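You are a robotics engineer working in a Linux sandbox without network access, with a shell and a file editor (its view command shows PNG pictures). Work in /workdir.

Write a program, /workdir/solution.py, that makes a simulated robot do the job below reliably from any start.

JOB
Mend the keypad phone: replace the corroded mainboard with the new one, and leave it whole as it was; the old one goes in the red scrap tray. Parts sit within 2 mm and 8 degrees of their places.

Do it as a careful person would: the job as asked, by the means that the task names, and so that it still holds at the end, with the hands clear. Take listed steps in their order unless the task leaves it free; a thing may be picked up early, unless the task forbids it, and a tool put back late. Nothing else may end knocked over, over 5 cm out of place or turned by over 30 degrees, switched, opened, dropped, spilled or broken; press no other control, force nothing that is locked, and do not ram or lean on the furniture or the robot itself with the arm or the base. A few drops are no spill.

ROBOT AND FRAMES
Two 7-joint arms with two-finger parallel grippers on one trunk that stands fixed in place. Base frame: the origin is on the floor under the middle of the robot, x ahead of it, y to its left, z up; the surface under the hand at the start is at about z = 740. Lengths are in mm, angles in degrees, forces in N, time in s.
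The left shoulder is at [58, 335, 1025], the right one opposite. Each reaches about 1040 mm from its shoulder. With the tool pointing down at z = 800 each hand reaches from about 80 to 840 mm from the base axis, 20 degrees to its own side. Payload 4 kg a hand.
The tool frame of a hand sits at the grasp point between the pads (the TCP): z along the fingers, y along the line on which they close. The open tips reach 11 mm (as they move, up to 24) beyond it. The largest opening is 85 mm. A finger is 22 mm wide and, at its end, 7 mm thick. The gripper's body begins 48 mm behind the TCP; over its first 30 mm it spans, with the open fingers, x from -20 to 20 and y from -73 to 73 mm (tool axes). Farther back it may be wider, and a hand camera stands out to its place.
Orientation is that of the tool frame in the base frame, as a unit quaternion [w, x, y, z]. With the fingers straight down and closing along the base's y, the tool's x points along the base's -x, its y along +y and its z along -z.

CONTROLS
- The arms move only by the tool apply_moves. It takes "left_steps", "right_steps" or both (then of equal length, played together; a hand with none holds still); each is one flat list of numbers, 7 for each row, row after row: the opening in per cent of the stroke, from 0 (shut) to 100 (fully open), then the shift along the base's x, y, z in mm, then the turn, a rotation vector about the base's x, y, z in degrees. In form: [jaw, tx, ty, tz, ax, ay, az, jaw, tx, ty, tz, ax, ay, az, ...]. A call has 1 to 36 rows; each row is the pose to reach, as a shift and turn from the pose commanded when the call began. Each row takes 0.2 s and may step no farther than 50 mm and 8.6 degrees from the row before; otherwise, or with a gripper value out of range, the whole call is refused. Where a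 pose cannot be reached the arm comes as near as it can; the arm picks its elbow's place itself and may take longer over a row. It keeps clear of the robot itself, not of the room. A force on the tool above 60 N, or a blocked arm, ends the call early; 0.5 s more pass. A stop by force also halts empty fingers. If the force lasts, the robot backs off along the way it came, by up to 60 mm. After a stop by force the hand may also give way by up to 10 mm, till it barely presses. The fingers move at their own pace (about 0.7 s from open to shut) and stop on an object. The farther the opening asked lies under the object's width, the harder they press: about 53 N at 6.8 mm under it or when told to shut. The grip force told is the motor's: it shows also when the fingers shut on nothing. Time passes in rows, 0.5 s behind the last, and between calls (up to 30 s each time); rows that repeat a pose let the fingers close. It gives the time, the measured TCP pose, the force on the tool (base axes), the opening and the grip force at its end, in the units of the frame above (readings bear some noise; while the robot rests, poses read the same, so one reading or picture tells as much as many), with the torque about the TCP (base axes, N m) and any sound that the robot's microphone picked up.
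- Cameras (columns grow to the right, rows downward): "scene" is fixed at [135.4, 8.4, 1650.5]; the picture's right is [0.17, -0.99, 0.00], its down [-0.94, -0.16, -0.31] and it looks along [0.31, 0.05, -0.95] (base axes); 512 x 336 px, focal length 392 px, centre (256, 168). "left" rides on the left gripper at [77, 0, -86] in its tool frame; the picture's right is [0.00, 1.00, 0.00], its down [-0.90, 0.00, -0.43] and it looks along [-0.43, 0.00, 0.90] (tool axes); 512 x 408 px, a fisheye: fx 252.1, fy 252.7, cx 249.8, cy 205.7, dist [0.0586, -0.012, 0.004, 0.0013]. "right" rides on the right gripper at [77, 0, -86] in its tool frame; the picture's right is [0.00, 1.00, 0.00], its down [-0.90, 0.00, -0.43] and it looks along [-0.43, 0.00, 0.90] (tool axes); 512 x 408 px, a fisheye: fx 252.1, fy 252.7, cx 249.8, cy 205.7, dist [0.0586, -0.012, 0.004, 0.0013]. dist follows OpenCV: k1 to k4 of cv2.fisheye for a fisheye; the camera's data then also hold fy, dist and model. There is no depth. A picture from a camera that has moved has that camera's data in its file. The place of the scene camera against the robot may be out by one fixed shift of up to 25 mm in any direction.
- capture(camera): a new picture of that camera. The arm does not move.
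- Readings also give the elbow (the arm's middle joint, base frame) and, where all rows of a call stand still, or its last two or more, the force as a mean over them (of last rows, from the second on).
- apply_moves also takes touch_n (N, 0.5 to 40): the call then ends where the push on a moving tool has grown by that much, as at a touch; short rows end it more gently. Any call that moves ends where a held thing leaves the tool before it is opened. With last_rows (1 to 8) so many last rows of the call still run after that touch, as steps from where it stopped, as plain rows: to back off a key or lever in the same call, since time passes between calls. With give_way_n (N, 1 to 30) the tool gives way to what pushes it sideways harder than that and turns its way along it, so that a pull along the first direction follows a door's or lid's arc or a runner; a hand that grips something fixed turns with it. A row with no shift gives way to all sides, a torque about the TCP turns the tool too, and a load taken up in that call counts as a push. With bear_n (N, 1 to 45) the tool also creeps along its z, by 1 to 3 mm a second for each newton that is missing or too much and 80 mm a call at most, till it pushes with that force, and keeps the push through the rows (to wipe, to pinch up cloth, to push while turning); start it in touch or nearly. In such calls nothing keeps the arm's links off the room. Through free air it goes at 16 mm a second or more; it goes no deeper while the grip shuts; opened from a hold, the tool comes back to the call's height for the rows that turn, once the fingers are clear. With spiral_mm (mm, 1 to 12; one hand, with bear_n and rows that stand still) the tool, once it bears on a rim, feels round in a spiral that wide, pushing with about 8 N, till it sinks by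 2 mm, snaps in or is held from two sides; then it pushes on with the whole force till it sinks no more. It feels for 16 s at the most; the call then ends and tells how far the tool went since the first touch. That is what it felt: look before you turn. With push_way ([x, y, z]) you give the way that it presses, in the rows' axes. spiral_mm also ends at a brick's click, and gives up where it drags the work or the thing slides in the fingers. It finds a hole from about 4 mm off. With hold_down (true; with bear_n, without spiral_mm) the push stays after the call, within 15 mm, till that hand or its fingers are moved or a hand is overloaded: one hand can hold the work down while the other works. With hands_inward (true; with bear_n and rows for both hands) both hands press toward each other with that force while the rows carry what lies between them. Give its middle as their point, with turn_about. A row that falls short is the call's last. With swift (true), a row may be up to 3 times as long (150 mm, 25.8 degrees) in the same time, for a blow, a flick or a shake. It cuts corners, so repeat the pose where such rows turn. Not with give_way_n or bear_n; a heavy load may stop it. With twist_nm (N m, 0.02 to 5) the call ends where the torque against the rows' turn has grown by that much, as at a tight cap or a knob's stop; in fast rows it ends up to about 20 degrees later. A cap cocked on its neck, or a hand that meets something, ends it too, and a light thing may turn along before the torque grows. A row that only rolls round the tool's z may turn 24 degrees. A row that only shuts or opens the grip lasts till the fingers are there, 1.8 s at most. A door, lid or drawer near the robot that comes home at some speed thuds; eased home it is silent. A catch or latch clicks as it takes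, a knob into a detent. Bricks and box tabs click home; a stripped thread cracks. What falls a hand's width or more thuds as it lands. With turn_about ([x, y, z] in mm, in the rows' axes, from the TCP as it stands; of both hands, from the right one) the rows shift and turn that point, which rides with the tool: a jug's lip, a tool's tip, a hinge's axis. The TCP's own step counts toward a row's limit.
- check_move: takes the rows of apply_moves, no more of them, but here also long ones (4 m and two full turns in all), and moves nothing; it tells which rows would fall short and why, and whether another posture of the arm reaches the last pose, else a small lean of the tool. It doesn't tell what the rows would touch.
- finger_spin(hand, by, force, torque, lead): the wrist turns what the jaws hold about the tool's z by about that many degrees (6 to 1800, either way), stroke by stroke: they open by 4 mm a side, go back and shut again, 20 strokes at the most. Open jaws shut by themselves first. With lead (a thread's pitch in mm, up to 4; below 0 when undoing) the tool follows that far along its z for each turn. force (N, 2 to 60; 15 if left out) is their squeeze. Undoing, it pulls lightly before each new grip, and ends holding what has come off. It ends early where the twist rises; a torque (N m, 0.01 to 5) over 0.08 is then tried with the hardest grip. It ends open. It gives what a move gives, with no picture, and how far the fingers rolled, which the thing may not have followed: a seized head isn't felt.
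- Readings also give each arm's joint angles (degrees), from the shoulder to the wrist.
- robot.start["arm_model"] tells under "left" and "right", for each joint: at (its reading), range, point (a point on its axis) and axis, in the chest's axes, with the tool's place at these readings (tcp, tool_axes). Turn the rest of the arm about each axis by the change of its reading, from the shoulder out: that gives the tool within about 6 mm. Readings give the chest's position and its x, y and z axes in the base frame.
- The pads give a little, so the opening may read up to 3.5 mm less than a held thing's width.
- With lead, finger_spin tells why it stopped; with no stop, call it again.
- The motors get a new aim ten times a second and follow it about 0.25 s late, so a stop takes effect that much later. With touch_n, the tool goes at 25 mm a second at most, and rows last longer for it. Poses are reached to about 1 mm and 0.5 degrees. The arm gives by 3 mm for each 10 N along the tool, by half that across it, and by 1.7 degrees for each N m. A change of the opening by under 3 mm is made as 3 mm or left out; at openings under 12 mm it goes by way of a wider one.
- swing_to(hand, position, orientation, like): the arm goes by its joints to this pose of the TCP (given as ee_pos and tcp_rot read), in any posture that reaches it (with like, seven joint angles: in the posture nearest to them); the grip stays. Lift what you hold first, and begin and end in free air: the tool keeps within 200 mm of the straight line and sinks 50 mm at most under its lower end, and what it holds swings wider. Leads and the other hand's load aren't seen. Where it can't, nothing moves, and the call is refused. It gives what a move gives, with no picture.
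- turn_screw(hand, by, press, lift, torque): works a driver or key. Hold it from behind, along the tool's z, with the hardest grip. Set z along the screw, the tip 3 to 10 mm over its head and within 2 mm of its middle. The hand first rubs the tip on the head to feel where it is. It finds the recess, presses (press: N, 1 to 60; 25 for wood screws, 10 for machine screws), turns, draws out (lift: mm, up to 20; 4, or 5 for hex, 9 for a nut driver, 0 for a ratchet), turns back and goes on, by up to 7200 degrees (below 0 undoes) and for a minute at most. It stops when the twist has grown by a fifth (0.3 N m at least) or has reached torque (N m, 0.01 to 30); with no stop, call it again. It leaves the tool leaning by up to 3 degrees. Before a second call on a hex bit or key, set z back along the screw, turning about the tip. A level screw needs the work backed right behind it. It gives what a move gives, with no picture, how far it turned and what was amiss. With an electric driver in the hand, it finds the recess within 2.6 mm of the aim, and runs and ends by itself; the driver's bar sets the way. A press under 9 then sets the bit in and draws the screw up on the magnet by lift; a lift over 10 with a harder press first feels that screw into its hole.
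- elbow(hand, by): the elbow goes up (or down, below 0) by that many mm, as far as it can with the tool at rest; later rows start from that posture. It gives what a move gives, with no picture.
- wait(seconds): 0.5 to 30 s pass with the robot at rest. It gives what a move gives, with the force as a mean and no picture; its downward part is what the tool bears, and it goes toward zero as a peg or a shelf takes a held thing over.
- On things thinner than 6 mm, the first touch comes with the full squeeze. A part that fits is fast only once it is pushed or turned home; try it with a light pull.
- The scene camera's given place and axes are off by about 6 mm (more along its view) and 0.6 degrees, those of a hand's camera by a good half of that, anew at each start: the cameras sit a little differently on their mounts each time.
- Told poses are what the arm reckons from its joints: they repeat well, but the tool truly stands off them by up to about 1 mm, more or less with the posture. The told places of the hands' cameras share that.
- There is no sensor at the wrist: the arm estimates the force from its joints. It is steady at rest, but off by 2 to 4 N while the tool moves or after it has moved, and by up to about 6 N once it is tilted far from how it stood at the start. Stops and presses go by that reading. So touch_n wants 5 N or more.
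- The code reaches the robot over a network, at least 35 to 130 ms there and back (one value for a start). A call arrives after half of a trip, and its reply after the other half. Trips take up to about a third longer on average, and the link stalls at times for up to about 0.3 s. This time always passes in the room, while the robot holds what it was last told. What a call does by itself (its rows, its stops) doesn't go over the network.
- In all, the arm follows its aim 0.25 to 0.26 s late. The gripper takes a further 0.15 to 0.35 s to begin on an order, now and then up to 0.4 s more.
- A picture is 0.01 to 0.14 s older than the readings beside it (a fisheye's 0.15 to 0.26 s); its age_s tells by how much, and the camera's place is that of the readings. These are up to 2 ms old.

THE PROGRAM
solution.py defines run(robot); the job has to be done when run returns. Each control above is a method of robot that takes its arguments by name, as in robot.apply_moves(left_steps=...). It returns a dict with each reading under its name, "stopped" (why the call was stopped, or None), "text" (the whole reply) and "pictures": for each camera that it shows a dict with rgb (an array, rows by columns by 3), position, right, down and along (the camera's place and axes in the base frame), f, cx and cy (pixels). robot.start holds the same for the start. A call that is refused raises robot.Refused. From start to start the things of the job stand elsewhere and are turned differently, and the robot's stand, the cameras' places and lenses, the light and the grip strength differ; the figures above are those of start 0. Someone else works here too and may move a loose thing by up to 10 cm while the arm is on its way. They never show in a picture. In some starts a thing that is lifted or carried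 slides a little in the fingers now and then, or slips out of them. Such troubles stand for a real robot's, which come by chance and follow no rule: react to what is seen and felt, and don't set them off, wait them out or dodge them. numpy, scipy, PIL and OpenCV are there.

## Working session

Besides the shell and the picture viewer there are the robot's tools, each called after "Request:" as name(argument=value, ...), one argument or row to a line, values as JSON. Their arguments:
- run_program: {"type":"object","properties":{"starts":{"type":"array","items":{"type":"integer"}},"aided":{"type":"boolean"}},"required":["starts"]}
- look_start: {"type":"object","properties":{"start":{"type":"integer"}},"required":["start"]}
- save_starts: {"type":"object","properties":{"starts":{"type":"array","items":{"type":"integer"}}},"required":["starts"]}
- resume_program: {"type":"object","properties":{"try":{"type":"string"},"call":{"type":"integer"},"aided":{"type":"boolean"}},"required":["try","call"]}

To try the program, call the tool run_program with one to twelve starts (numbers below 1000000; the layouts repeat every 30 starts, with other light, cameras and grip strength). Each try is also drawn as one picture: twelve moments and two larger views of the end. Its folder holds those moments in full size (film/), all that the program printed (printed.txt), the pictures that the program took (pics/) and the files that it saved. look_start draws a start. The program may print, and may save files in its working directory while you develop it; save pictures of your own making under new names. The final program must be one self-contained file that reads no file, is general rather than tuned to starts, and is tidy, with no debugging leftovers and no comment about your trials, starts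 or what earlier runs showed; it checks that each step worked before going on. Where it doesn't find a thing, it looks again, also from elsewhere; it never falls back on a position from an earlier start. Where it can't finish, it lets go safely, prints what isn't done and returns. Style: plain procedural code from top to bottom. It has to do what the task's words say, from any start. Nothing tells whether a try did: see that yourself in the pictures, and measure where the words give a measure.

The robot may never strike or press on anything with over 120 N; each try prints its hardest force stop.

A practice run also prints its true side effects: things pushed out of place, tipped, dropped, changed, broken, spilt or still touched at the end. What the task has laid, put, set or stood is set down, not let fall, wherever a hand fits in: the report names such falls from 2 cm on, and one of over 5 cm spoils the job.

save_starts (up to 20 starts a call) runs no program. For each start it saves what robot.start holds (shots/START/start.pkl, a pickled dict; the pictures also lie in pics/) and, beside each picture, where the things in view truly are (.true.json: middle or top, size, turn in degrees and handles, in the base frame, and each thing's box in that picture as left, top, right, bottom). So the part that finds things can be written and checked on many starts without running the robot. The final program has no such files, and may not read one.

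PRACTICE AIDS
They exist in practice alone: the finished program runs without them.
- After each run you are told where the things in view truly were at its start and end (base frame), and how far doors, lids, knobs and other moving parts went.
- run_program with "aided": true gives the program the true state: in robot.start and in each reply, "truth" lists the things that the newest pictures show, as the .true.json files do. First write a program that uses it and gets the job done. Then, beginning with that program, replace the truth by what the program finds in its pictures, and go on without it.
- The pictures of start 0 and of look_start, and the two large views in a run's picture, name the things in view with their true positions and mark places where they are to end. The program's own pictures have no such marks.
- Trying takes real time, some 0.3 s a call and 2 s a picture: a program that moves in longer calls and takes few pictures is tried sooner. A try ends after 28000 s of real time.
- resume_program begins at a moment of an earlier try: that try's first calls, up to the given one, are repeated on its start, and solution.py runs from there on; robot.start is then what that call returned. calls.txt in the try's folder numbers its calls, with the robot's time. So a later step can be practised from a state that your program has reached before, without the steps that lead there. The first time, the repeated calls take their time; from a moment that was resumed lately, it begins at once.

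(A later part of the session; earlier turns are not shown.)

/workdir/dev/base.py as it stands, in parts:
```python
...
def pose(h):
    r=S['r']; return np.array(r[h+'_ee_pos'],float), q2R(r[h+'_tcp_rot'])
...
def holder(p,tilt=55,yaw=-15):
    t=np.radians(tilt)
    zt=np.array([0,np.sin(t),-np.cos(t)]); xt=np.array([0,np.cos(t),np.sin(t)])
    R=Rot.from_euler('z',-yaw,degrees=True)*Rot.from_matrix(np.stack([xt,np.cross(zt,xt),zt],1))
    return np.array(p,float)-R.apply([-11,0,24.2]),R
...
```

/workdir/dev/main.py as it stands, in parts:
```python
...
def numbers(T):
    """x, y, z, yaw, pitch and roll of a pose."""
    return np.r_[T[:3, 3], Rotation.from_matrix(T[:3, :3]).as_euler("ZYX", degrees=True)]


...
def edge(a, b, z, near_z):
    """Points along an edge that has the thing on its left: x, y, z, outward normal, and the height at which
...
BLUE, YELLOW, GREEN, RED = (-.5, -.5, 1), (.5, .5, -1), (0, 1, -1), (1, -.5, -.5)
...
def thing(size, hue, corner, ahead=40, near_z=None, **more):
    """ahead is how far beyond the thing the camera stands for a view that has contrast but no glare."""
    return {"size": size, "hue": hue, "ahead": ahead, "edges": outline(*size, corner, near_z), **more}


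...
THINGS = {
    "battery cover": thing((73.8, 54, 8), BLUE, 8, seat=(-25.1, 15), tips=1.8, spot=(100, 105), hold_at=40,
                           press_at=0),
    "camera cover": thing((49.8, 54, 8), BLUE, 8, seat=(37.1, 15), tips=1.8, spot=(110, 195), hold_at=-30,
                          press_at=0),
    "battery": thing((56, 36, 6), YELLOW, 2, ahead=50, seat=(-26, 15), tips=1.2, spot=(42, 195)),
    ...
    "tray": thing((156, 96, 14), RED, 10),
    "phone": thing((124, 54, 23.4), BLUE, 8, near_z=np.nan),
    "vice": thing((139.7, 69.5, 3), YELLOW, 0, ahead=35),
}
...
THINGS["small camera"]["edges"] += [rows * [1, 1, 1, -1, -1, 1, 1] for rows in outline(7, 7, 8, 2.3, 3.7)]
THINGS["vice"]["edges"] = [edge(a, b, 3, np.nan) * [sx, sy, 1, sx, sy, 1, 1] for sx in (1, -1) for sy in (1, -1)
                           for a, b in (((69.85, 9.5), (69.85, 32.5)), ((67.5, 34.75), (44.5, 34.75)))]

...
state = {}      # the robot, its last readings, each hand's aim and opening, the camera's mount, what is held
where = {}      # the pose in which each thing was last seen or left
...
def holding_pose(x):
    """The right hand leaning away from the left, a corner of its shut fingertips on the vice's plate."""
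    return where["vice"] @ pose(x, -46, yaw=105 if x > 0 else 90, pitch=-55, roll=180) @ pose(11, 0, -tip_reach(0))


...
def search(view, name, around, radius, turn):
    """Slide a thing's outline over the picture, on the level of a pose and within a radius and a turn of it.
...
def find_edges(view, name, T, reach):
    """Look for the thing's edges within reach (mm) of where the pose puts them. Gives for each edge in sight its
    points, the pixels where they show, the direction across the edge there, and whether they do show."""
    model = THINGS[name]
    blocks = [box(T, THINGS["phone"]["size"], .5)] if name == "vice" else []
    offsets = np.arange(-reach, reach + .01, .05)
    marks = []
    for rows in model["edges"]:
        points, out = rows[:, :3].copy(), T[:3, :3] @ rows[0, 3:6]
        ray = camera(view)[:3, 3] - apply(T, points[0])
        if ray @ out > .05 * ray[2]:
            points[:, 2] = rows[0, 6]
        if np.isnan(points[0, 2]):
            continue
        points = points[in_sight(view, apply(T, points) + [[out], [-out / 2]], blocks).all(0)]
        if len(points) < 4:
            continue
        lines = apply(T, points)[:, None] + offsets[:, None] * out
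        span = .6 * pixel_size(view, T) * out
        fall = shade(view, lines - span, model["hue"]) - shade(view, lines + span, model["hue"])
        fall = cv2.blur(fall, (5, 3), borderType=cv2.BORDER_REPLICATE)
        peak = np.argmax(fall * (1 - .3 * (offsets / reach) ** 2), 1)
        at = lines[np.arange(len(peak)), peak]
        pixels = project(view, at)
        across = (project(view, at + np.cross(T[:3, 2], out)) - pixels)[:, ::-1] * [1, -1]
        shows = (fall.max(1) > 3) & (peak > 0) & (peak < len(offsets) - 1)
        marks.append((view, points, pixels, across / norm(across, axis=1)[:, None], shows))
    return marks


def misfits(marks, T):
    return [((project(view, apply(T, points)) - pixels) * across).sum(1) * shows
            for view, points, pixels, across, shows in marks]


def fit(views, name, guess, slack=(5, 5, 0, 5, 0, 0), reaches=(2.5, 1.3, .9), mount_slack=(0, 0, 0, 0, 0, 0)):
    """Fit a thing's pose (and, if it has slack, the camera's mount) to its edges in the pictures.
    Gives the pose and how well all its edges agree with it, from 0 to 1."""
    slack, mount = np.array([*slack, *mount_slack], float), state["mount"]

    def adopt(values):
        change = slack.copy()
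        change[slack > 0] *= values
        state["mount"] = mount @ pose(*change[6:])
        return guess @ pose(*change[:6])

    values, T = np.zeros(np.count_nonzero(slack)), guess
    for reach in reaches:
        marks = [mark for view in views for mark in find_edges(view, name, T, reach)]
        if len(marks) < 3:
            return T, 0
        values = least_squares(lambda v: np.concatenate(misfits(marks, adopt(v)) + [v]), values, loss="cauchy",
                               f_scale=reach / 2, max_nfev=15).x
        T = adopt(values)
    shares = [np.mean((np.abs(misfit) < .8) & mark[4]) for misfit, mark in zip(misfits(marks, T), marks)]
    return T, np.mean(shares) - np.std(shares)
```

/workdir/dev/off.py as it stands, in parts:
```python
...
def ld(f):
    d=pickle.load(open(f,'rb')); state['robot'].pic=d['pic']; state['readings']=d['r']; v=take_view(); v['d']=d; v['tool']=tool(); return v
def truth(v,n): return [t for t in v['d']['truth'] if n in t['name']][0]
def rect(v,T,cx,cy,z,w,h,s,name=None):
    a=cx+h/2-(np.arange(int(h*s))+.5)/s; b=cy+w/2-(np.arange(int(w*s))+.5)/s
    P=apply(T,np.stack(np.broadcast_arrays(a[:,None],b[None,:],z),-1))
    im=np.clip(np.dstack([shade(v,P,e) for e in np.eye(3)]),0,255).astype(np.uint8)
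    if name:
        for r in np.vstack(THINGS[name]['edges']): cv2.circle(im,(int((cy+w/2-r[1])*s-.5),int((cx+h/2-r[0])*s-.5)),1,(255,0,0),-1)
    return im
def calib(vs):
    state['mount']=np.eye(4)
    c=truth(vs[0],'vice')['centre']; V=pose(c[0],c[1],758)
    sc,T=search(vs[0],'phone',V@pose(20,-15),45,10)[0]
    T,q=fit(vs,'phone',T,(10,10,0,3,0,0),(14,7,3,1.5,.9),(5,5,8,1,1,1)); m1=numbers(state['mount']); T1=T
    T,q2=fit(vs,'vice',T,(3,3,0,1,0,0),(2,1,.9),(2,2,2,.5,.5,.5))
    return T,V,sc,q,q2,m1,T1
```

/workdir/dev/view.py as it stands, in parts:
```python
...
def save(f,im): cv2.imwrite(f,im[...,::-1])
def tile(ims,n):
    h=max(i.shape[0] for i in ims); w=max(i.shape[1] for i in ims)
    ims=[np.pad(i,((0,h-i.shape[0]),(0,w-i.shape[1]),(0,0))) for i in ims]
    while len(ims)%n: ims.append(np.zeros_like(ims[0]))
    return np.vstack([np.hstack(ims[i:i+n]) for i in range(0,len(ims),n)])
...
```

View /workdir/start0/pics/000_scene.png

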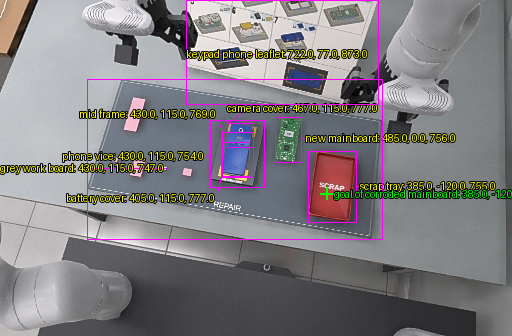

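```bash
cd /workdir && cat dev/e17.py && cat dev/view.py && cat dev/e16.py && cat dev/e15.py && ls shots/0 shots/0/pics && cat shots/0/pics/*scene*.true.json | head -60
```

```text
def run(robot):
    init(robot); h='left'
    V=np.array(thing('phone vice')['centre'],float); V[2]=0
    swing('right',[V[0]+20,V[1]-430,1000],DOWN,[0,15,0,98,0,68,172]); print('elbow',S['r']['right_elbow'][1]-V[1],S['r']['stopped'])
    move(h,V+[0,0,890])
    sg=1 if S['r']['left_joint angles'][6]>0 else -1
    for k,a in enumerate((0,90,180)):
        move(h,R=Rot.from_euler('z',sg*a,degrees=True)*DOWN,hold=2); snap(h,f'cal{k}')
    S['left']['Rw']=WORK
    move(h,V+[-30,0,835],hold=2); snap(h,'cal3')
    move(h,V+[-55,0,960],hold=2); snap(h,'cal4')
    def rel():
        t=thing('new main'); return (np.array(t['centre'])-pose(h)[0]).round(0).tolist(),t['yaw'],t['tilt'],S['r']['left_opening']
    for k in range(3):
        move(h,V+[18,-115,830],hold=2,jaw=100); snap(h,f'look{k}'); x,y,_=thing('new main')['centre']
        move(h,[x,y,795],jaw=54/.85,hold=2); snap(h); t=thing('new main')
        if abs(t['centre'][0]-x)+abs(t['centre'][1]-y)>3: print('MOVED',t['centre']-V,t['yaw'],t['tilt'],t['foot_top_z']); snap(h,'moved'); move(h,S[h]['p']+[0,0,60]); return
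        z=752.2+tip(46); move(h,[x,y,z],step=8,hold=1); move(h,jaw=42/.85,hold=5); snap(h,f'grip{k}'); out=[rel()]
        for j,d in enumerate(([0,0,30],[-60,110,35],[0,0,8])):
            r=move(h,np.array([x,y,z])+d,hold=2); snap(h,f'held{k}_{j}'); out.append(rel())
            if r['stopped'] or heard(): print('STOP',r['stopped'],heard())
        if max(np.abs(np.array(o[0])-out[0][0]).max() for o in out)>1 or any(o[2] for o in out): print(k,out)
        if S['r']['left_opening']<44: move(h,S[h]['p']+[0,0,60]); return
        move(h,[x,y,z-3],step=1,touch_n=5); move(h,jaw=54/.85,hold=3); move(h,S[h]['p']+[0,0,40])
import sys, pickle, numpy as np, cv2
def project(pic, P):
    P=np.asarray(P,float)-pic['position']
    x,y,z=P@pic['right'],P@pic['down'],P@pic['along']
    if pic.get('model')=='fisheye':
        r=np.hypot(x,y)+1e-9; t=np.arctan2(r,z); k=pic['dist']; t2=t*t
        td=t*(1+t2*(k[0]+t2*(k[1]+t2*(k[2]+t2*k[3]))))
        return np.stack([pic['cx']+pic['f']*td*x/r, pic['cy']+pic['fy']*td*y/r],-1)
    return np.stack([pic['cx']+pic['f']*x/z, pic['cy']+pic['f']*y/z],-1)
def plane(pic,c,u,v,w,h,s):
    a=(np.arange(int(w*s))+.5)/s-w/2; b=(np.arange(int(h*s))+.5)/s-h/2
    P=np.array(c,float)+a[None,:,None]*np.array(u)+b[:,None,None]*np.array(v)
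    m=project(pic,P).astype(np.float32)
    return cv2.remap(pic['rgb'],m[...,0],m[...,1],cv2.INTER_CUBIC)
def load(f): return pickle.load(open(f,'rb'))['pic']
def save(f,im): cv2.imwrite(f,im[...,::-1])
def tile(ims,n):
    h=max(i.shape[0] for i in ims); w=max(i.shape[1] for i in ims)
    ims=[np.pad(i,((0,h-i.shape[0]),(0,w-i.shape[1]),(0,0))) for i in ims]
    while len(ims)%n: ims.append(np.zeros_like(ims[0]))
    return np.vstack([np.hstack(ims[i:i+n]) for i in range(0,len(ims),n)])
def up(im,s): return cv2.resize(im,None,fx=s,fy=s,interpolation=cv2.INTER_CUBIC)
def top(pic,c,w,h,s,grid=0):
    # x up, y to the left
    im=plane(pic,c,(0,-1,0),(-1,0,0),w,h,s)
    if grid:
        im=im.copy()
        for y in np.arange(np.ceil((c[1]-w/2)/grid)*grid,c[1]+w/2,grid):
            u=int(round((c[1]+w/2-y)*s-.5)); cv2.line(im,(u,0),(u,8),(255,255,0),1); cv2.putText(im,f'{y:.0f}',(u-10,20),0,0.35,(255,255,0))
            for x in np.arange(np.ceil((c[0]-h/2)/grid)*grid,c[0]+h/2,grid):
                v=int(round((c[0]+h/2-x)*s-.5)); cv2.circle(im,(u,v),1,(255,0,0),-1)
        for x in np.arange(np.ceil((c[0]-h/2)/grid)*grid,c[0]+h/2,grid):
            v=int(round((c[0]+h/2-x)*s-.5)); cv2.putText(im,f'{x:.0f}',(2,v+4),0,0.35,(255,255,0))
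    return im
def run(robot):
    init(robot); h='left'
    V=np.array(thing('phone vice')['centre'],float); V[2]=0
    p,R=holder(V+[10,-46,758]); swing('right',p+[0,-130,110],R,[5,40,0,105,-60,68,143])
    turn_left()
    offs=[(0,0),(1.2,0),(-1.2,0),(0,1.2),(2,0)]
    for tag,x,w,zt,foot,dx,park,sq in (('door',-25,54,774.7,773,40,(100,105),8),('cap',37,54,774.7,773,-30,(110,195),8),('bat',-26,36,775.2,773,None,(45,195),4),('ringer',27,18,773.7,773,None,(-5,195),3),('frame',0,54,766,763,40,(55,275),8)):
        above(h,V+[x,0,775],tag+'_seat')
        z=zt+tip(w); move(h,V+[x,0,z+20],jaw=(w+8)/.85,hold=1); snap(h,tag+'_hover'); e=pose(h)[0]-S[h]['p']
        move(h,V+[x,0,z]-.7*e,step=8,hold=1); move(h,jaw=(w-sq)/.85,hold=5); p0=pose(h)[0]; print(tag,(p0-V-[x,0,z]).round(1),S['r']['left_opening'],S['r']['left_grip_force']); snap(h,tag+'_grip')
        if dx: hold_on(V,dx)
        yank(h,p0)
        if dx: hold_off(V)
        move(h,hold=1); snap(h,tag+'_up')
        for o in offs[:5 if dx else 3]:
            move(h,p0+[o[0],o[1],8],hold=1); move(h,p0+[o[0],o[1],-2],step=1,touch_n=5); print('  ',o,(pose(h)[0]-p0).round(1),heard())
            if heard(): break
            move(h,S[h]['p']+[0,0,6])
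        if dx:
            if not heard():
                move(h,p0+[1,0,8],hold=1); move(h,p0+[1,0,-2],step=1,touch_n=5); move(h,S[h]['p']-[0,0,1.2]); wiggle(h); print('wiggled',(pose(h)[0]-p0).round(1),heard()); push(h,p0)
            hold_on(V,dx); yank(h,p0); hold_off(V)
        move(h,p0+[0,0,22],hold=1)
        move(h,V+[park[0],park[1],p0[2]+22]); move(h,V+[park[0],park[1],p0[2]-foot+746+4],hold=2); snap(h,tag+'_carried')
        move(h,S[h]['p']-[0,0,9],step=1,touch_n=5); print('  put',pose(h)[0][2]-(p0[2]-foot+746))
        move(h,jaw=(w+6)/.85,hold=3); move(h,S[h]['p']+[0,0,30],step=15); above(h,V+[park[0],park[1],750],tag+'_mat',zmin=800)
        move(h,S[h]['p']+[0,0,30])
    above(h,V+[0,0,768],'board_seat'); above(h,V+[-24,0,768],'lid_seat'); above(h,V+[47,0,768],'cam_seat')
def run(robot):
    init(robot); h='left'; S['left']['Rw']=WORK; S[h]['jaw']=42/.85
    V=np.array([430,16,0.])
    swing('right',[V[0]+20,V[1]-430,1000],DOWN,[0,15,0,98,0,68,172]); print(S['r']['right_elbow'],S['r']['right_joint angles'])
    offs=[(0,0),(1.2,0),(-1.2,0),(0,1.2),(0,-1.2),(1.2,1.2),(-1.2,-1.2),(1.8,0),(0,-1.8),(0,0,1),(0,0)]
    move(h,V+[0,0,810],WORK,hold=2); snap(h,'old_over')
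    wprobe(h,V+[0,0,785.1],offs)
    move(h,V+[0,0,815]); snap(h,'old_over2'); show(['vice','corr'])
    move(h,V+[-45,-235,815],hold=2); snap(h,'tray_over'); print(S['r']['left_joint angles'],S['r']['left_elbow'])
    move(h,V+[-45,-235,750+tip(46)+5],hold=1); move(h,S[h]['p']-[0,0,10],step=1,touch_n=5); print('tray',pose(h)[0][2]-tip(46))
    release(h,46,'old',V); show(['corr','new'])
    move(h,V+[0,-115,900],hold=1); snap(h)
    g=tgrab(h,'new main',46,752.2,'new')
    move(h,V+[0,0,810],WORK,hold=2); snap(h,'new_over')
    p0=V+[0,0,765.3]+g
    wprobe(h,p0,[(0,0),(1.2,0),(0,-1.2),(0,0)]); move(h,p0-[0,0,0.3],step=1.5); wiggle(h,1.0); release(h,46,'new',V); show(['new'])
    for name,w,x,tag in (('small cam',10,47,'cam'),('shield',28,-24,'lid')):
        move(h,V+[-40,110,900],hold=1); snap(h)
        g=tgrab(h,name,w,746.6,tag,squeeze=3)
        move(h,V+[x,0,805],WORK,hold=2); snap(h,tag+'_over')
        p0=V+[x,0,767]+g
        wprobe(h,p0,offs); move(h,p0-[0,0,0.3],step=1.5); wiggle(h,1.0); release(h,w,tag,V); show([name,'new','vice'])
shots/0:
pics
start.pkl

shots/0/pics:
000_left.json
000_left.png
000_left.true.json
000_right.json
000_right.png
000_right.true.json
000_scene.json
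000_scene.png
000_scene.true.json
{"time_s": 0.0, "things": [{"name": "new mainboard", "centre": [485.0, 0.0, 756.0], "size": [46.0, 112.0, 5.0], "yaw": -90.0, "tilt": 0, "foot_top_z": [754.0, 759.0], "box": [275, 117, 301, 162]}, {"name": "front shell", "centre": [430.0, 115.0, 763.0], "size": [54.0, 124.0, 10.0], "yaw": -90.0, "tilt": 0, "foot_top_z": [758.0, 768.0]}, {"name": "mid frame", "centre": [430.0, 115.0, 769.0], "size": [54.0, 124.0, 12.0], "yaw": -90.0, "tilt": 0, "foot_top_z": [763.0, 775.0], "box": [222, 132, 253, 177]}, {"name": "battery cover", "centre": [405.0, 115.0, 777.0], "size": [54.0, 74.0, 8.0], "yaw": -90.0, "tilt": 0, "foot_top_z": [773.0, 781.0], "box": [221, 142, 249, 176]}, {"name": "camera cover", "centre": [467.0, 115.0, 777.0], "size": [54.0, 50.0, 8.0], "yaw": -90.0, "tilt": 0, "foot_top_z": [773.0, 781.0], "box": [227, 123, 253, 147]}, {"name": "red scrap tray", "top": [385.0, -120.0, 750.0], "size": [88.0, 148.0], "yaw": -90.0}, {"name": "scrap tray", "centre": [385.0, -120.0, 755.0], "size": [96.0, 156.0, 18.0], "yaw": -90.0, "tilt": 0, "foot_top_z": [746.0, 764.0], "box": [308, 151, 356, 222]}, {"name": "phone vice", "centre": [430.0, 115.0, 754.0], "size": [104.0, 156.0, 16.0], "yaw": -90.0, "tilt": 0, "foot_top_z": [746.0, 762.0], "box": [210, 120, 264, 187]}, {"name": "grey work board", "centre": [430.0, 115.0, 747.0], "size": [680.0, 300.0, 14.0], "yaw": -90.0, "tilt": 0, "foot_top_z": [740.0, 754.0], "box": [87, 79, 382, 239]}, {"name": "keypad phone leaflet", "centre": [722.0, 77.0, 873.0], "size": [420.0, 193.0, 265.0], "yaw": -95.0, "tilt": 0, "foot_top_z": [740.0, 1005.0], "box": [186, 0, 378, 104]}]}
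```

```bash
cd /workdir && cat > /tmp/a.py <<'E'
import sys; sys.path.insert(0,'dev')
from off import *
import base
where['vice']=pose(430,115,758)
for x in (40,10,-30):
    p,R=base.holder([430+x,115-46,758],yaw=-15 if x>0 else 0)
    print(p,'\n',R.as_matrix()); print(holding_pose(x))
E
python3 /tmp/a.py
cat > /tmp/b.py <<'E'
import sys; sys.path.insert(0,'dev')
from off import *
ims=[]
for s in (9,2):
    for k in range(5):
        v=ld(f'runs/022_start{s}/cal{k}.pkl'); ims.append(np.clip(v['rgb'],0,255).astype(np.uint8)[::1,::1])
save('/tmp/o.png',cv2.resize(tile(ims,5),None,fx=.75,fy=.75,interpolation=cv2.INTER_AREA))
E
python3 /tmp/b.py
```

```text
[473.5   55.95 780.89] 
 [[-0.15  0.97 -0.21]
 [ 0.55  0.26  0.79]
 [ 0.82  0.   -0.57]]
[[ -0.15   0.97  -0.21 473.48]
 [  0.55   0.26   0.79  56.  ]
 [  0.82   0.    -0.57 780.85]
 [  0.     0.     0.     1.  ]]
[443.5   55.95 780.89] 
 [[-0.15  0.97 -0.21]
 [ 0.55  0.26  0.79]
 [ 0.82  0.   -0.57]]
[[ -0.15   0.97  -0.21 443.48]
 [  0.55   0.26   0.79  56.  ]
 [  0.82   0.    -0.57 780.85]
 [  0.     0.     0.     1.  ]]
[400.    55.49 780.89] 
 [[ 0.    1.    0.  ]
 [ 0.57  0.    0.82]
 [ 0.82  0.   -0.57]]
[[ -0.     1.     0.   400.  ]
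 [  0.57  -0.     0.82  55.54]
 [  0.82   0.    -0.57 780.85]
 [  0.     0.     0.     1.  ]]
```

View /tmp/o.png

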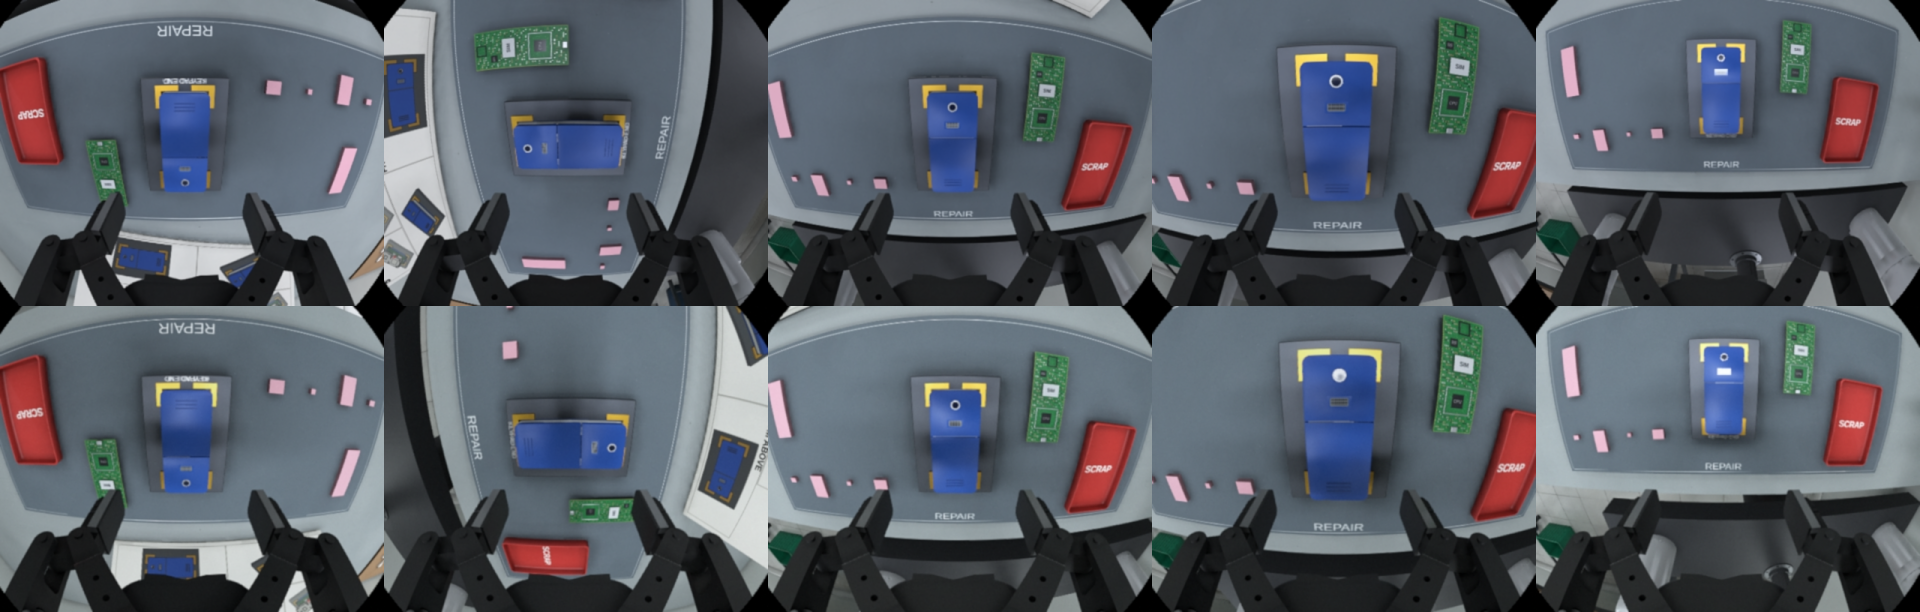

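```bash
cd /workdir && python3 - <<'E'
s=open('dev/main.py').read()
i=s.index('def fit(views, name')
s=s[:i]+'''def solve(marks, guess, slack, tolerance):
    """The pose that best explains the marks. slack tells how far each of its six numbers may be out; six more
    let the camera's mount be corrected too."""
    slack, mount = np.pad(np.array(slack, float), (0, 12 - len(slack))), state["mount"]

    def adopt(values):
        change = slack.copy()
        change[slack > 0] *= values
        state["mount"] = mount @ pose(*change[6:])
        return guess @ pose(*change[:6])

    return adopt(least_squares(lambda values: np.concatenate(misfits(marks, adopt(values)) + [values]),
                               np.zeros(np.count_nonzero(slack)), loss="cauchy", f_scale=tolerance, max_nfev=20).x)


def fit(views, name, T, slack=(5, 5, 0, 5), reaches=(2.5, 1.3, .9)):
    """Fit a thing's pose to its edges in the pictures. Gives the pose and how well all edges agree, from 0 to 1."""
    for reach in reaches:
        marks = [mark for view in views for mark in find_edges(view, name, T, reach)]
        if len(marks) < 3:
            return T, 0
        T = solve(marks, T, slack, reach / 2)
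    shares = [np.mean((np.abs(misfit) < .8) & mark[4]) for misfit, mark in zip(misfits(marks, T), marks)]
    return T, np.mean(shares) - np.std(shares)
'''
open('dev/main.py','w').write(s)
s=open('dev/off.py').read()
i=s.index('def calib')
s=s[:i]+'''def calib(vs):
    state['mount']=np.eye(4)
    c=truth(vs[0],'vice')['centre']; V=pose(c[0],c[1],758)
    marks=[]; qs=[]
    for v in vs:
        sc,T=search(v,'phone',V@pose(20,-15),45,10)[0]
        T,q=fit([v],'phone',T,(5,5,10,3),(4,2,1)); qs.append(q)
        marks+=find_edges(v,'phone',T,1.5)
    T=solve(marks,T,(10,10,10,3,0,0,5,5,8,1,1,1),5)
    T,q=fit(vs,'phone',T,(5,5,5,2,0,0,3,3,3,.5,.5,.5)); m1=numbers(state['mount']); T1=T
    T,q2=fit(vs,'vice',T,(5,5,5,2,0,0,3,3,3,.5,.5,.5))
    return T,V,qs,q,q2,m1,T1
'''
open('dev/off.py','w').write(s)
E
cat > /tmp/c.py <<'E'
import sys,time; sys.path.insert(0,'dev')
from off import *
for s in (2,3,5,9,16,22,27,41):
    vs=[ld(f'runs/022_start{s}/cal{k}.pkl') for k in (0,1,2,3,4)]
    t=time.time(); T,V,qs,q,q2,m1,T1=calib(vs)
    print(s,np.array(qs),'q %.2f %.2f'%(q,q2),'t %.1f'%(time.time()-t)); print('   phone',numbers(inv(V)@T1)[:4],m1); print('   vice ',numbers(inv(V)@T)[:4],numbers(state['mount']))
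E
python3 /tmp/c.py
```

```text
2 [1. 1. 1. 1. 1.] q 1.00 0.67 t 2.6
   phone [ 0.12 -0.8  -3.04  0.12] [ 0.5   0.8   1.16 -0.33  0.26  0.38]
   vice  [ 0.31 -0.79 -3.4   0.08] [ 0.64 -0.07  0.68 -0.29  0.2   0.2 ]
3 [1. 1. 1. 1. 1.] q 1.00 0.60 t 2.0
   phone [-0.08  0.5  -1.28  0.2 ] [-1.06  2.58  2.09  0.22  0.38  0.03]
   vice  [ 0.12  0.55 -2.12  0.14] [-1.15  2.1   1.45  0.24  0.37 -0.05]
5 [1. 1. 1. 1. 1.] q 1.00 0.79 t 2.5
   phone [-1.41  0.73  2.44  0.02] [-0.87  0.62  1.06  0.21  0.4   0.47]
   vice  [-1.05  0.81  2.01  0.13] [-1.26 -0.19  0.18  0.16  0.5   0.32]
9 [1. 1. 1. 1. 1.] q 1.00 0.73 t 2.5
   phone [-0.46 -0.55 -2.89 -0.03] [ 3.05 -7.23 -4.71  0.13  0.04  0.27]
   vice  [-0.9  -0.56 -3.72 -0.08] [ 3.34 -7.15 -4.99  0.12 -0.01  0.19]
16 [1. 1. 1. 1. 1.] q 1.00 0.82 t 2.6
   phone [-0.95 -0.34  1.11  0.13] [-1.95  1.2   4.85  0.33  0.29 -0.41]
   vice  [-0.74 -0.29  0.82  0.3 ] [-2.32  0.69  4.57  0.22  0.4  -0.49]
22 [1. 1. 1. 1. 1.] q 1.00 0.60 t 2.0
   phone [ 0.13 -0.1  -1.66  0.41] [ 0.63  1.1   2.28 -0.23  0.15 -0.19]
   vice  [ 0.4  -0.12 -2.8   0.26] [ 0.91  0.86  1.92 -0.08  0.05 -0.09]
27 [1. 1. 1. 1. 1.] q 1.00 0.69 t 2.4
   phone [-0.27 -0.19 -5.15  0.12] [-3.39  1.38  6.35  0.29  0.16 -0.17]
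   vice  [-0.16 -0.12 -5.13  0.36] [-3.76  0.73  5.84  0.14  0.25 -0.32]
41 [1. 1. 1. 1. 1.] q 1.00 0.82 t 2.7
   phone [-1.3   0.08  0.82 -0.3 ] [ 0.77 -0.97 -0.4  -0.01  0.01 -0.05]
   vice  [-1.23  0.15 -0.19 -0.34] [ 0.72 -0.18 -0.41  0.03  0.02  0.35]
```

```bash
cd /workdir && sed -i 's/(10,10,10,3,0,0,5,5,8,1,1,1)/(10,10,0,3,0,0,5,5,8,1,1,1)/; s/(5,5,5,2,0,0,3,3,3,.5,.5,.5)/(5,5,0,2,0,0,3,3,3,.5,.5,.5)/' dev/off.py && sed -i 's/T=solve(marks,T,/T[2,3]=758; T=solve(marks,T,/' dev/off.py && cat > /tmp/c.py <<'E'
import sys,time; sys.path.insert(0,'dev')
from off import *
ims=[]
for s in (2,3,9):
    vs=[ld(f'runs/022_start{s}/cal{k}.pkl') for k in (0,1,2,3,4)]
    T,V,qs,q,q2,m1,T1=calib(vs)
    print(s,numbers(inv(V)@T)[:4],numbers(state['mount']))
    for v in vs:
        mk=find_edges(v,'vice',T,.9)
        print('  ',' | '.join('%s %d %.2f %.2f'%(m[1].mean(0)[:2].round().astype(int),len(m[1]),np.median(e),m[4].mean()) for m,e in zip(mk,misfits(mk,T))))
    if s==3:
        for v in vs[:4]: ims.append(rect(v,T,0,0,3,100,170,4.5,'vice'))
save('/tmp/o.png',tile(ims,4))
E
python3 /tmp/c.py
```

```text
2 [ 0.32 -0.78  0.    0.08] [ 0.63  1.4  -2.39 -0.3   0.2   0.2 ]
   [56 35] 11 -0.19 1.00 | [ 56 -35] 11 -0.10 1.00 | [-70  21] 11 0.06 1.00 | [-56  35] 11 -0.06 1.00 | [-70 -21] 11 0.00 1.00 | [-56 -35] 11 -0.06 1.00
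   [70 21] 11 -0.05 1.00 | [ 70 -21] 11 0.77 1.00 | [-70  21] 11 0.00 0.73 | [-70 -21] 11 0.00 0.00
   [70 21] 11 -0.24 1.00 | [56 35] 11 -0.06 1.00 | [ 70 -21] 11 -0.18 1.00 | [ 56 -35] 11 -0.11 1.00 | [-56  35] 11 0.00 1.00 | [-56 -35] 11 -0.10 1.00
   [70 21] 11 0.00 1.00 | [56 35] 11 -0.16 1.00 | [ 70 -21] 11 0.16 1.00 | [ 56 -35] 11 -0.08 1.00 | [-56  35] 11 -0.06 1.00 | [-56 -35] 11 -0.06 1.00
   [70 21] 11 0.05 1.00 | [56 35] 11 -0.18 1.00 | [ 70 -21] 11 0.14 1.00 | [ 56 -35] 11 0.00 1.00 | [-70  21] 11 0.00 0.36 | [-56  35] 11 -0.08 1.00 | [-70 -21] 11 0.00 0.36 | [-56 -35] 11 -0.04 1.00
3 [0.12 0.54 0.   0.13] [-1.14  3.   -0.47  0.25  0.36 -0.05]
   [56 35] 11 -0.05 1.00 | [ 56 -35] 11 -0.05 1.00 | [-70  21] 11 0.12 1.00 | [-56  35] 11 -0.12 1.00 | [-70 -21] 11 -0.06 1.00 | [-56 -35] 11 -0.12 1.00
   [70 21] 11 0.00 0.91 | [ 70 -21] 11 0.00 0.09 | [-70  21] 11 0.11 0.73 | [-70 -21] 11 0.00 0.00
   [70 21] 11 -0.06 1.00 | [56 35] 11 -0.17 1.00 | [ 70 -21] 11 0.00 1.00 | [ 56 -35] 11 -0.11 1.00 | [-56  35] 11 -0.05 1.00 | [-56 -35] 11 0.00 1.00
   [70 21] 11 0.08 1.00 | [56 35] 11 0.00 1.00 | [ 70 -21] 11 -0.08 1.00 | [ 56 -35] 11 0.00 1.00 | [-56  35] 11 0.00 1.00 | [-56 -35] 11 0.00 1.00
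   [70 21] 11 0.09 1.00 | [56 35] 11 -0.18 1.00 | [ 70 -21] 11 0.14 1.00 | [ 56 -35] 11 -0.14 1.00 | [-70  21] 11 0.00 0.45 | [-56  35] 11 -0.08 1.00 | [-70 -21] 11 0.00 0.36 | [-56 -35] 11 -0.13 1.00
9 [-0.97 -0.56  0.   -0.07] [ 3.35 -5.51 -8.37  0.11 -0.01  0.18]
   [56 35] 11 -0.05 1.00 | [ 56 -35] 11 -0.05 1.00 | [-56  35] 11 -0.06 1.00 | [-56 -35] 11 0.00 1.00
   [70 21] 11 0.00 0.00 | [ 70 -21] 11 0.26 0.73 | [-70  21] 11 0.33 1.00 | [-70 -21] 11 -0.26 1.00
   [56 35] 11 -0.17 1.00 | [ 56 -35] 11 -0.06 1.00 | [-56  35] 11 0.00 1.00 | [-56 -35] 11 -0.05 1.00
   [70 21] 11 -0.16 1.00 | [56 35] 11 -0.08 1.00 | [ 70 -21] 11 0.08 1.00 | [ 56 -35] 11 0.00 1.00 | [-56  35] 11 0.06 1.00 | [-56 -35] 11 0.06 1.00
   [70 21] 11 0.00 1.00 | [56 35] 11 0.00 1.00 | [ 70 -21] 11 0.04 1.00 | [ 56 -35] 11 0.05 1.00 | [-56  35] 11 0.00 1.00 | [-56 -35] 11 -0.12 1.00
```

View /tmp/o.png

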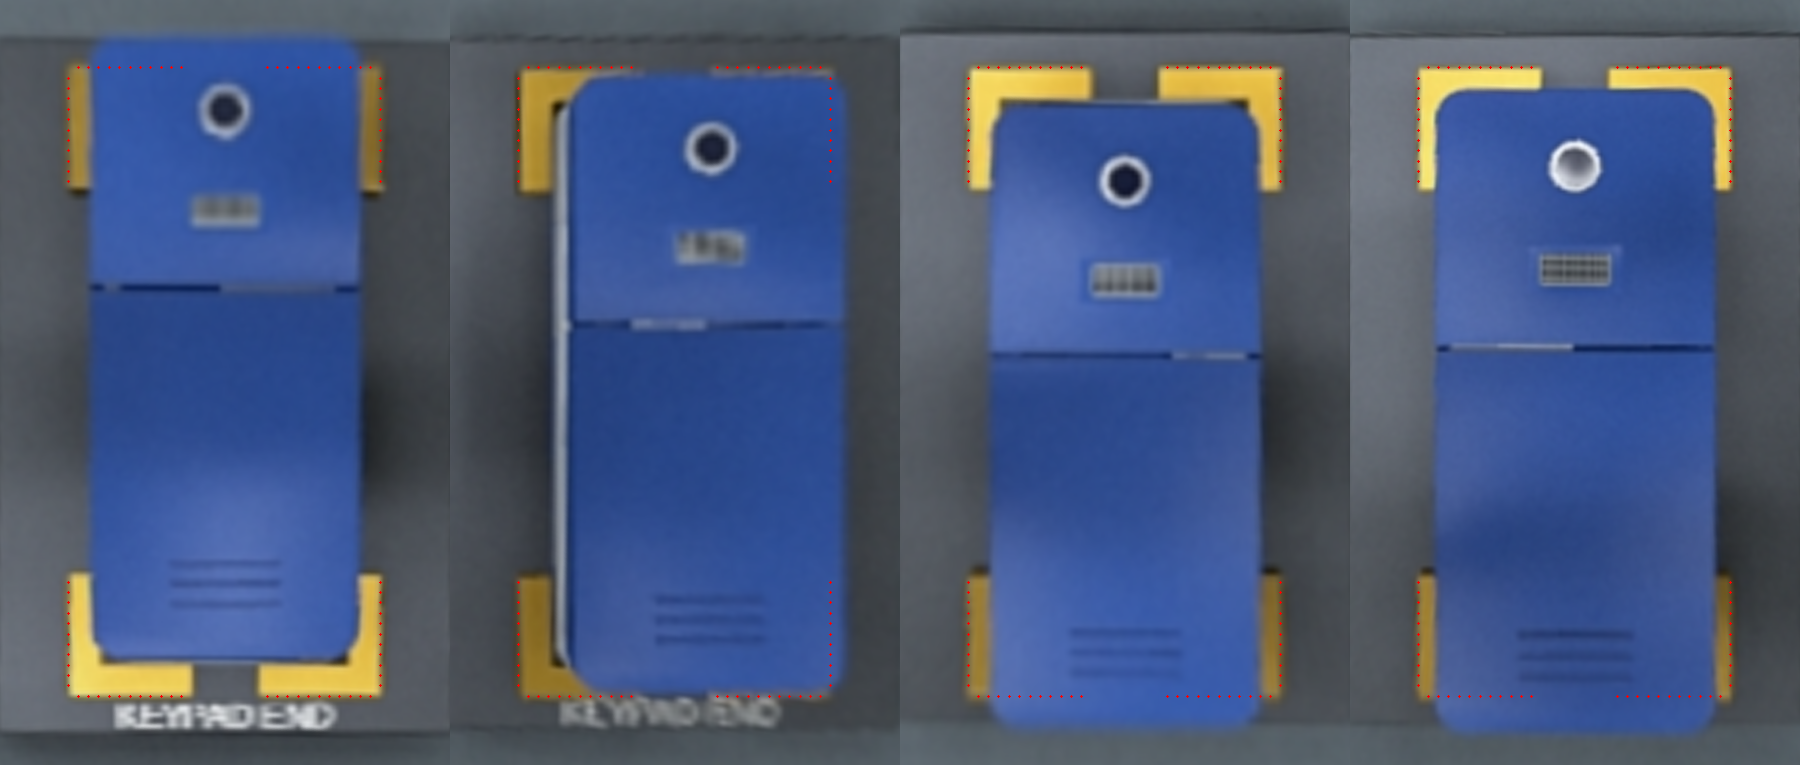

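```bash
cd /workdir && sed -i 's/box(T, THINGS\["phone"\]\["size"\], .5)/box(T, THINGS["phone"]["size"], 2)/; s/THINGS\["vice"\]\["edges"\] = \[edge(a, b, 3, np.nan)/THINGS["vice"]["edges"] = [edge(a, b, 3, 0)/' dev/main.py && cat > /tmp/d.py <<'E'
import sys,time; sys.path.insert(0,'dev')
from off import *
D=[]
for s in (2,3,5,9,16,22,27,41):
    vs=[ld(f'runs/022_start{s}/cal{k}.pkl') for k in (0,1,2,3,4)]
    T,V,qs,q,q2,m1,T1=calib(vs); print(s,q,q2)
    mv=[m for v in vs for m in find_edges(v,'vice',T,1.2)]; mp=[m for v in vs for m in find_edges(v,'phone',T,1.5)]
    D.append((T,state['mount'],mv,mp))
def res(x,show=False):
    g=x[:7]; out=[]
    for i,(T,M,mv,mp) in enumerate(D):
        p=x[7+9*i:16+9*i]; state['mount']=M@pose(*p[3:]); Ti=T@pose(p[0],p[1],0,p[2])
        a=[(v,np.c_[P[:,0]*(1+g[0]/139.7),P[:,1]*(1+g[1]/69.5),np.where(P[:,2]<1,g[2],3)],px,ac,sh) for v,P,px,ac,sh in mv]
        b=[(v,P*[1+g[3]/124,1+g[4]/54,1]+[g[6],0,g[5]],px,ac,sh) for v,P,px,ac,sh in mp]
        out+=misfits(a,Ti)+misfits(b,Ti)
        if show: print(numbers(Ti)[:4],numbers(state['mount']))
    return np.concatenate(out)
r=least_squares(res,np.zeros(7+9*8),loss='cauchy',f_scale=.3,max_nfev=15); print(r.x[:7],np.std(res(r.x,True)))
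E
python3 /tmp/d.py
```

```text
2 1.0 1.0
3 1.0 1.0
5 1.0 1.0
9 1.0 1.0
16 1.0 1.0
22 1.0 1.0
27 1.0 1.0
41 1.0 1.0
[430.19 164.17 758.     0.09] [ 0.6   1.82 -1.13 -0.32  0.22  0.33]
[480.1  115.49 758.     0.14] [-1.    3.08  1.04  0.25  0.35  0.02]
[378.82 115.81 758.     0.09] [-1.05 -0.81  3.52  0.16  0.44  0.42]
[379.62  64.5  758.     0.02] [ 2.93 -5.86 -6.96  0.05  0.09  0.34]
[479.18  64.71 758.     0.22] [-2.06  0.37  6.4   0.27  0.31 -0.47]
[480.25 164.87 758.     0.36] [ 0.69  1.86  0.74 -0.16  0.13 -0.14]
[379.82 114.82 758.     0.18] [-3.26  3.03  2.32  0.26  0.12 -0.28]
[378.77 115.12 758.    -0.31] [ 0.71 -0.41  0.36 -0.    0.03  0.23]
[-1.08 -0.58  2.35 -0.47 -0.05 -0.13 -0.06] 0.2027128579495795
```

```bash
cd /workdir && python3 - <<'E'
s=open('dev/main.py').read()
s=s.replace('thing((124, 54, 23.4), BLUE','thing((123.6, 54, 23.2), BLUE').replace('thing((139.7, 69.5, 3), YELLOW','thing((138.6, 68.9, 3), YELLOW')
s=s.replace('edge(a, b, 3, 0)','edge(a, b, 3, 2.3)').replace('(((69.85, 9.5), (69.85, 32.5)), ((67.5, 34.75), (44.5, 34.75)))','(((69.3, 9.5), (69.3, 32.5)), ((67.5, 34.45), (44.5, 34.45)))')
open('dev/main.py','w').write(s)
E
cat > /tmp/e.py <<'E'
import sys,time; sys.path.insert(0,'dev')
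from off import *
def tp(v,n,dz=0):
    t=truth(v,n); return pose(*t['centre'][:2],t['foot_top_z'][0]+dz,t['yaw']+90)
def mount(files):
    vs=[ld(f) for f in files]; state['mount']=np.eye(4); T=tp(vs[0],'vice',12)
    T,q=fit(vs,'vice',T,(0,0,0,0,0,0,5,5,5,.5,.5,.5),(9,5,2.5,1.3,.9)); print('mount',numbers(state['mount']),q)
def test(f,name,tn,ims,rad=25):
    v=ld(f); P=tp(v,tn); t=time.time()
    c=search(v,name,P@pose(7,-9,0,5),rad,20); T,q=fit([v],name,c[0][1]); T6,q6=fit([v],name,T,(2,2,2,2,3,3),(1.3,.9))
    print('%-14s %-16s'%(name,f.split('/')[-1]),'scores',np.array([x[0] for x in c]),'coarse',numbers(inv(P)@c[0][1])[[0,1,3]],'fit',numbers(inv(P)@T)[[0,1,3]],'q %.2f'%q,'six',numbers(inv(P)@T6),'%.2f'%q6,'t %.2f'%(time.time()-t))
    L,W,H=THINGS[name]['size']; s=min(300/(W+12),380/(L+12)); ims.append(rect(v,T,0,0,H,W+12,L+12,s,name))
if __name__=='__main__':
    ims=[]
    d='runs/021_start4/'; mount([d+x+'.pkl' for x in('door_seat','cap_seat','door_hover','cap_hover')])
    for tag,name,tn in (('door','battery cover','battery cover'),('cap','camera cover','camera cover'),('bat','battery','battery'),('ringer','ringer','ringer'),('frame','mid frame','mid frame')):
        v=ld(d+tag+'_mat.pkl')
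        if tag=='bat': 
            tn=[t['name'] for t in v['d']['truth'] if 'batt' in t['name'] and 'cover' not in t['name']][0]
            import off; tr0=off.truth
            truth=lambda v,n:([t for t in v['d']['truth'] if n==t['name']] or [t for t in v['d']['truth'] if n in t['name']])[0]
        for k in ('seat','hover','mat'): test(d+f'{tag}_{k}.pkl',name,tn,ims)
    test(d+'board_seat.pkl','old board','corroded',ims); test(d+'lid_seat.pkl','shield lid','shield',ims); test(d+'cam_seat.pkl','small camera','small cam',ims)
    save('/tmp/o.png',tile(ims,6))
E
python3 /tmp/e.py
```

```text
mount [ 4.44 -5.    1.79  0.19  0.28 -1.2 ] 0.6560101107298859
battery cover  door_seat.pkl    scores [0.83 0.   0.  ] coarse [-0.16 -1.29 -0.42] fit [-0.64 -1.36 -0.3 ] q 0.32 six [-0.08 -1.29 -1.86 -0.28  0.31  0.68] 1.00 t 0.44
battery cover  door_hover.pkl   scores [0.74 0.   0.  ] coarse [-1.08 -1.37 -0.42] fit [-0.07 -1.21 -0.32] q 1.00 six [-0.07 -1.22  0.6  -0.3   0.6  -0.15] 1.00 t 0.25
battery cover  door_mat.pkl     scores [0.99 0.   0.  ] coarse [ 0.76 -1.21 -0.42] fit [ 0.51 -1.47 -0.35] q 0.32 six [ 0.79 -1.44 -1.16 -0.34  1.19  0.4 ] 1.00 t 0.37
camera cover   cap_seat.pkl     scores [0.97 0.   0.  ] coarse [ 0.71 -1.43  0.98] fit [ 0.75 -1.07  0.07] q 0.64 six [ 0.7  -1.02 -1.73  0.05  2.51  0.85] 1.00 t 0.51
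camera cover   cap_hover.pkl    scores [0.87 0.   0.  ] coarse [ 1.9  -0.7   0.98] fit [ 3.77 -1.08  0.17] q 0.32 six [ 3.73 -1.09  0.3  -0.02  0.88 -0.33] 0.32 t 0.37
camera cover   cap_mat.pkl      scores [0.98 0.   0.  ] coarse [ 0.09 -1.48  0.98] fit [ 0.02 -1.41 -0.23] q 1.00 six [-0.06 -1.41 -0.69 -0.28  1.34  0.13] 1.00 t 0.20
battery        bat_seat.pkl     scores [0.96 0.14 0.01] coarse [-0.64 -1.94  1.43] fit [-0.74 -1.61  0.28] q 0.27 six [-0.32 -1.53 -2.29 -0.04 -1.59 -0.24] 1.00 t 0.19
battery        bat_hover.pkl    scores [0.97 0.1  0.05] coarse [ 0.75 -1.82  1.43] fit [ 0.5  -1.47  0.16] q 1.00 six [-0.68 -1.42 -1.83  0.03  1.74  0.13] 1.00 t 0.31
battery        bat_mat.pkl      scores [0.97 0.18 0.  ] coarse [ 0.69 -1.12 -2.14] fit [ 0.47 -1.42 -0.2 ] q 0.82 six [ 0.7  -1.33 -2.07 -0.1   1.48  0.31] 0.97 t 0.15
ringer         ringer_seat.pkl  scores [0.49 0.27 0.23] coarse [ 1.05 -1.57  5.  ] fit [ 1.07 -2.12  0.23] q 0.30 six [ 1.09 -1.91  5.61  0.2  -0.32  0.02] 1.00 t 0.27
ringer         ringer_hover.pkl scores [0.58 0.5  0.4 ] coarse [ 4.   -1.61  5.  ] fit [ 2.05 -1.67 -0.58] q 0.32 six [ 5.42 -2.13  6.18 -0.7   1.68  0.46] 0.73 t 0.13
ringer         ringer_mat.pkl   scores [0.32 0.31 0.27] coarse [26.13  9.02  5.  ] fit [26.53  8.48 -0.57] q 0.18 six [27.13  8.84 -3.01 -0.2   0.68 -1.22] 0.56 t 0.13
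mid frame      frame_seat.pkl   scores [0.73 0.   0.  ] coarse [ 0.15 -1.82  0.16] fit [ 0.74 -1.97 -0.22] q 0.71 six [ 0.63 -1.92 -1.15 -0.02  1.23 -1.09] 0.87 t 0.40
mid frame      frame_hover.pkl  scores [0.67 0.   0.  ] coarse [ 0.15 -1.82  1.77] fit [ 0.92 -1.39 -0.03] q 0.96 six [ 0.73 -1.37  0.53 -0.05  0.83  0.35] 0.95 t 0.31
mid frame      frame_mat.pkl    scores [0.74 0.   0.  ] coarse [ 0.01 -0.28  0.16] fit [ 1.01 -1.01 -0.02] q 0.60 six [ 0.64 -1.15 -1.56 -0.27  1.16  0.28] 1.00 t 0.23
old board      board_seat.pkl   scores [0.72 0.   0.  ] coarse [ 0.69 -1.12 -0.36] fit [ 0.2  -1.67  0.1 ] q 0.83 six [-0.   -1.68 -1.59  0.05  1.29 -0.03] 1.00 t 0.15
shield lid     lid_seat.pkl     scores [0.89 0.35 0.25] coarse [-0.05 -1.14 -3.  ] fit [-0.4  -0.26  0.18] q 0.37 six [-0.57 -0.37  1.73  0.24  0.17  0.15] 0.89 t 0.18
small camera   cam_seat.pkl     scores [0.94 0.36 0.36] coarse [ 0.07 -1.74  5.  ] fit [ 0.03 -1.73  0.53] q 0.82 six [-0.1  -1.67 -4.12  0.28  1.28 -0.47] 1.00 t 0.44
```

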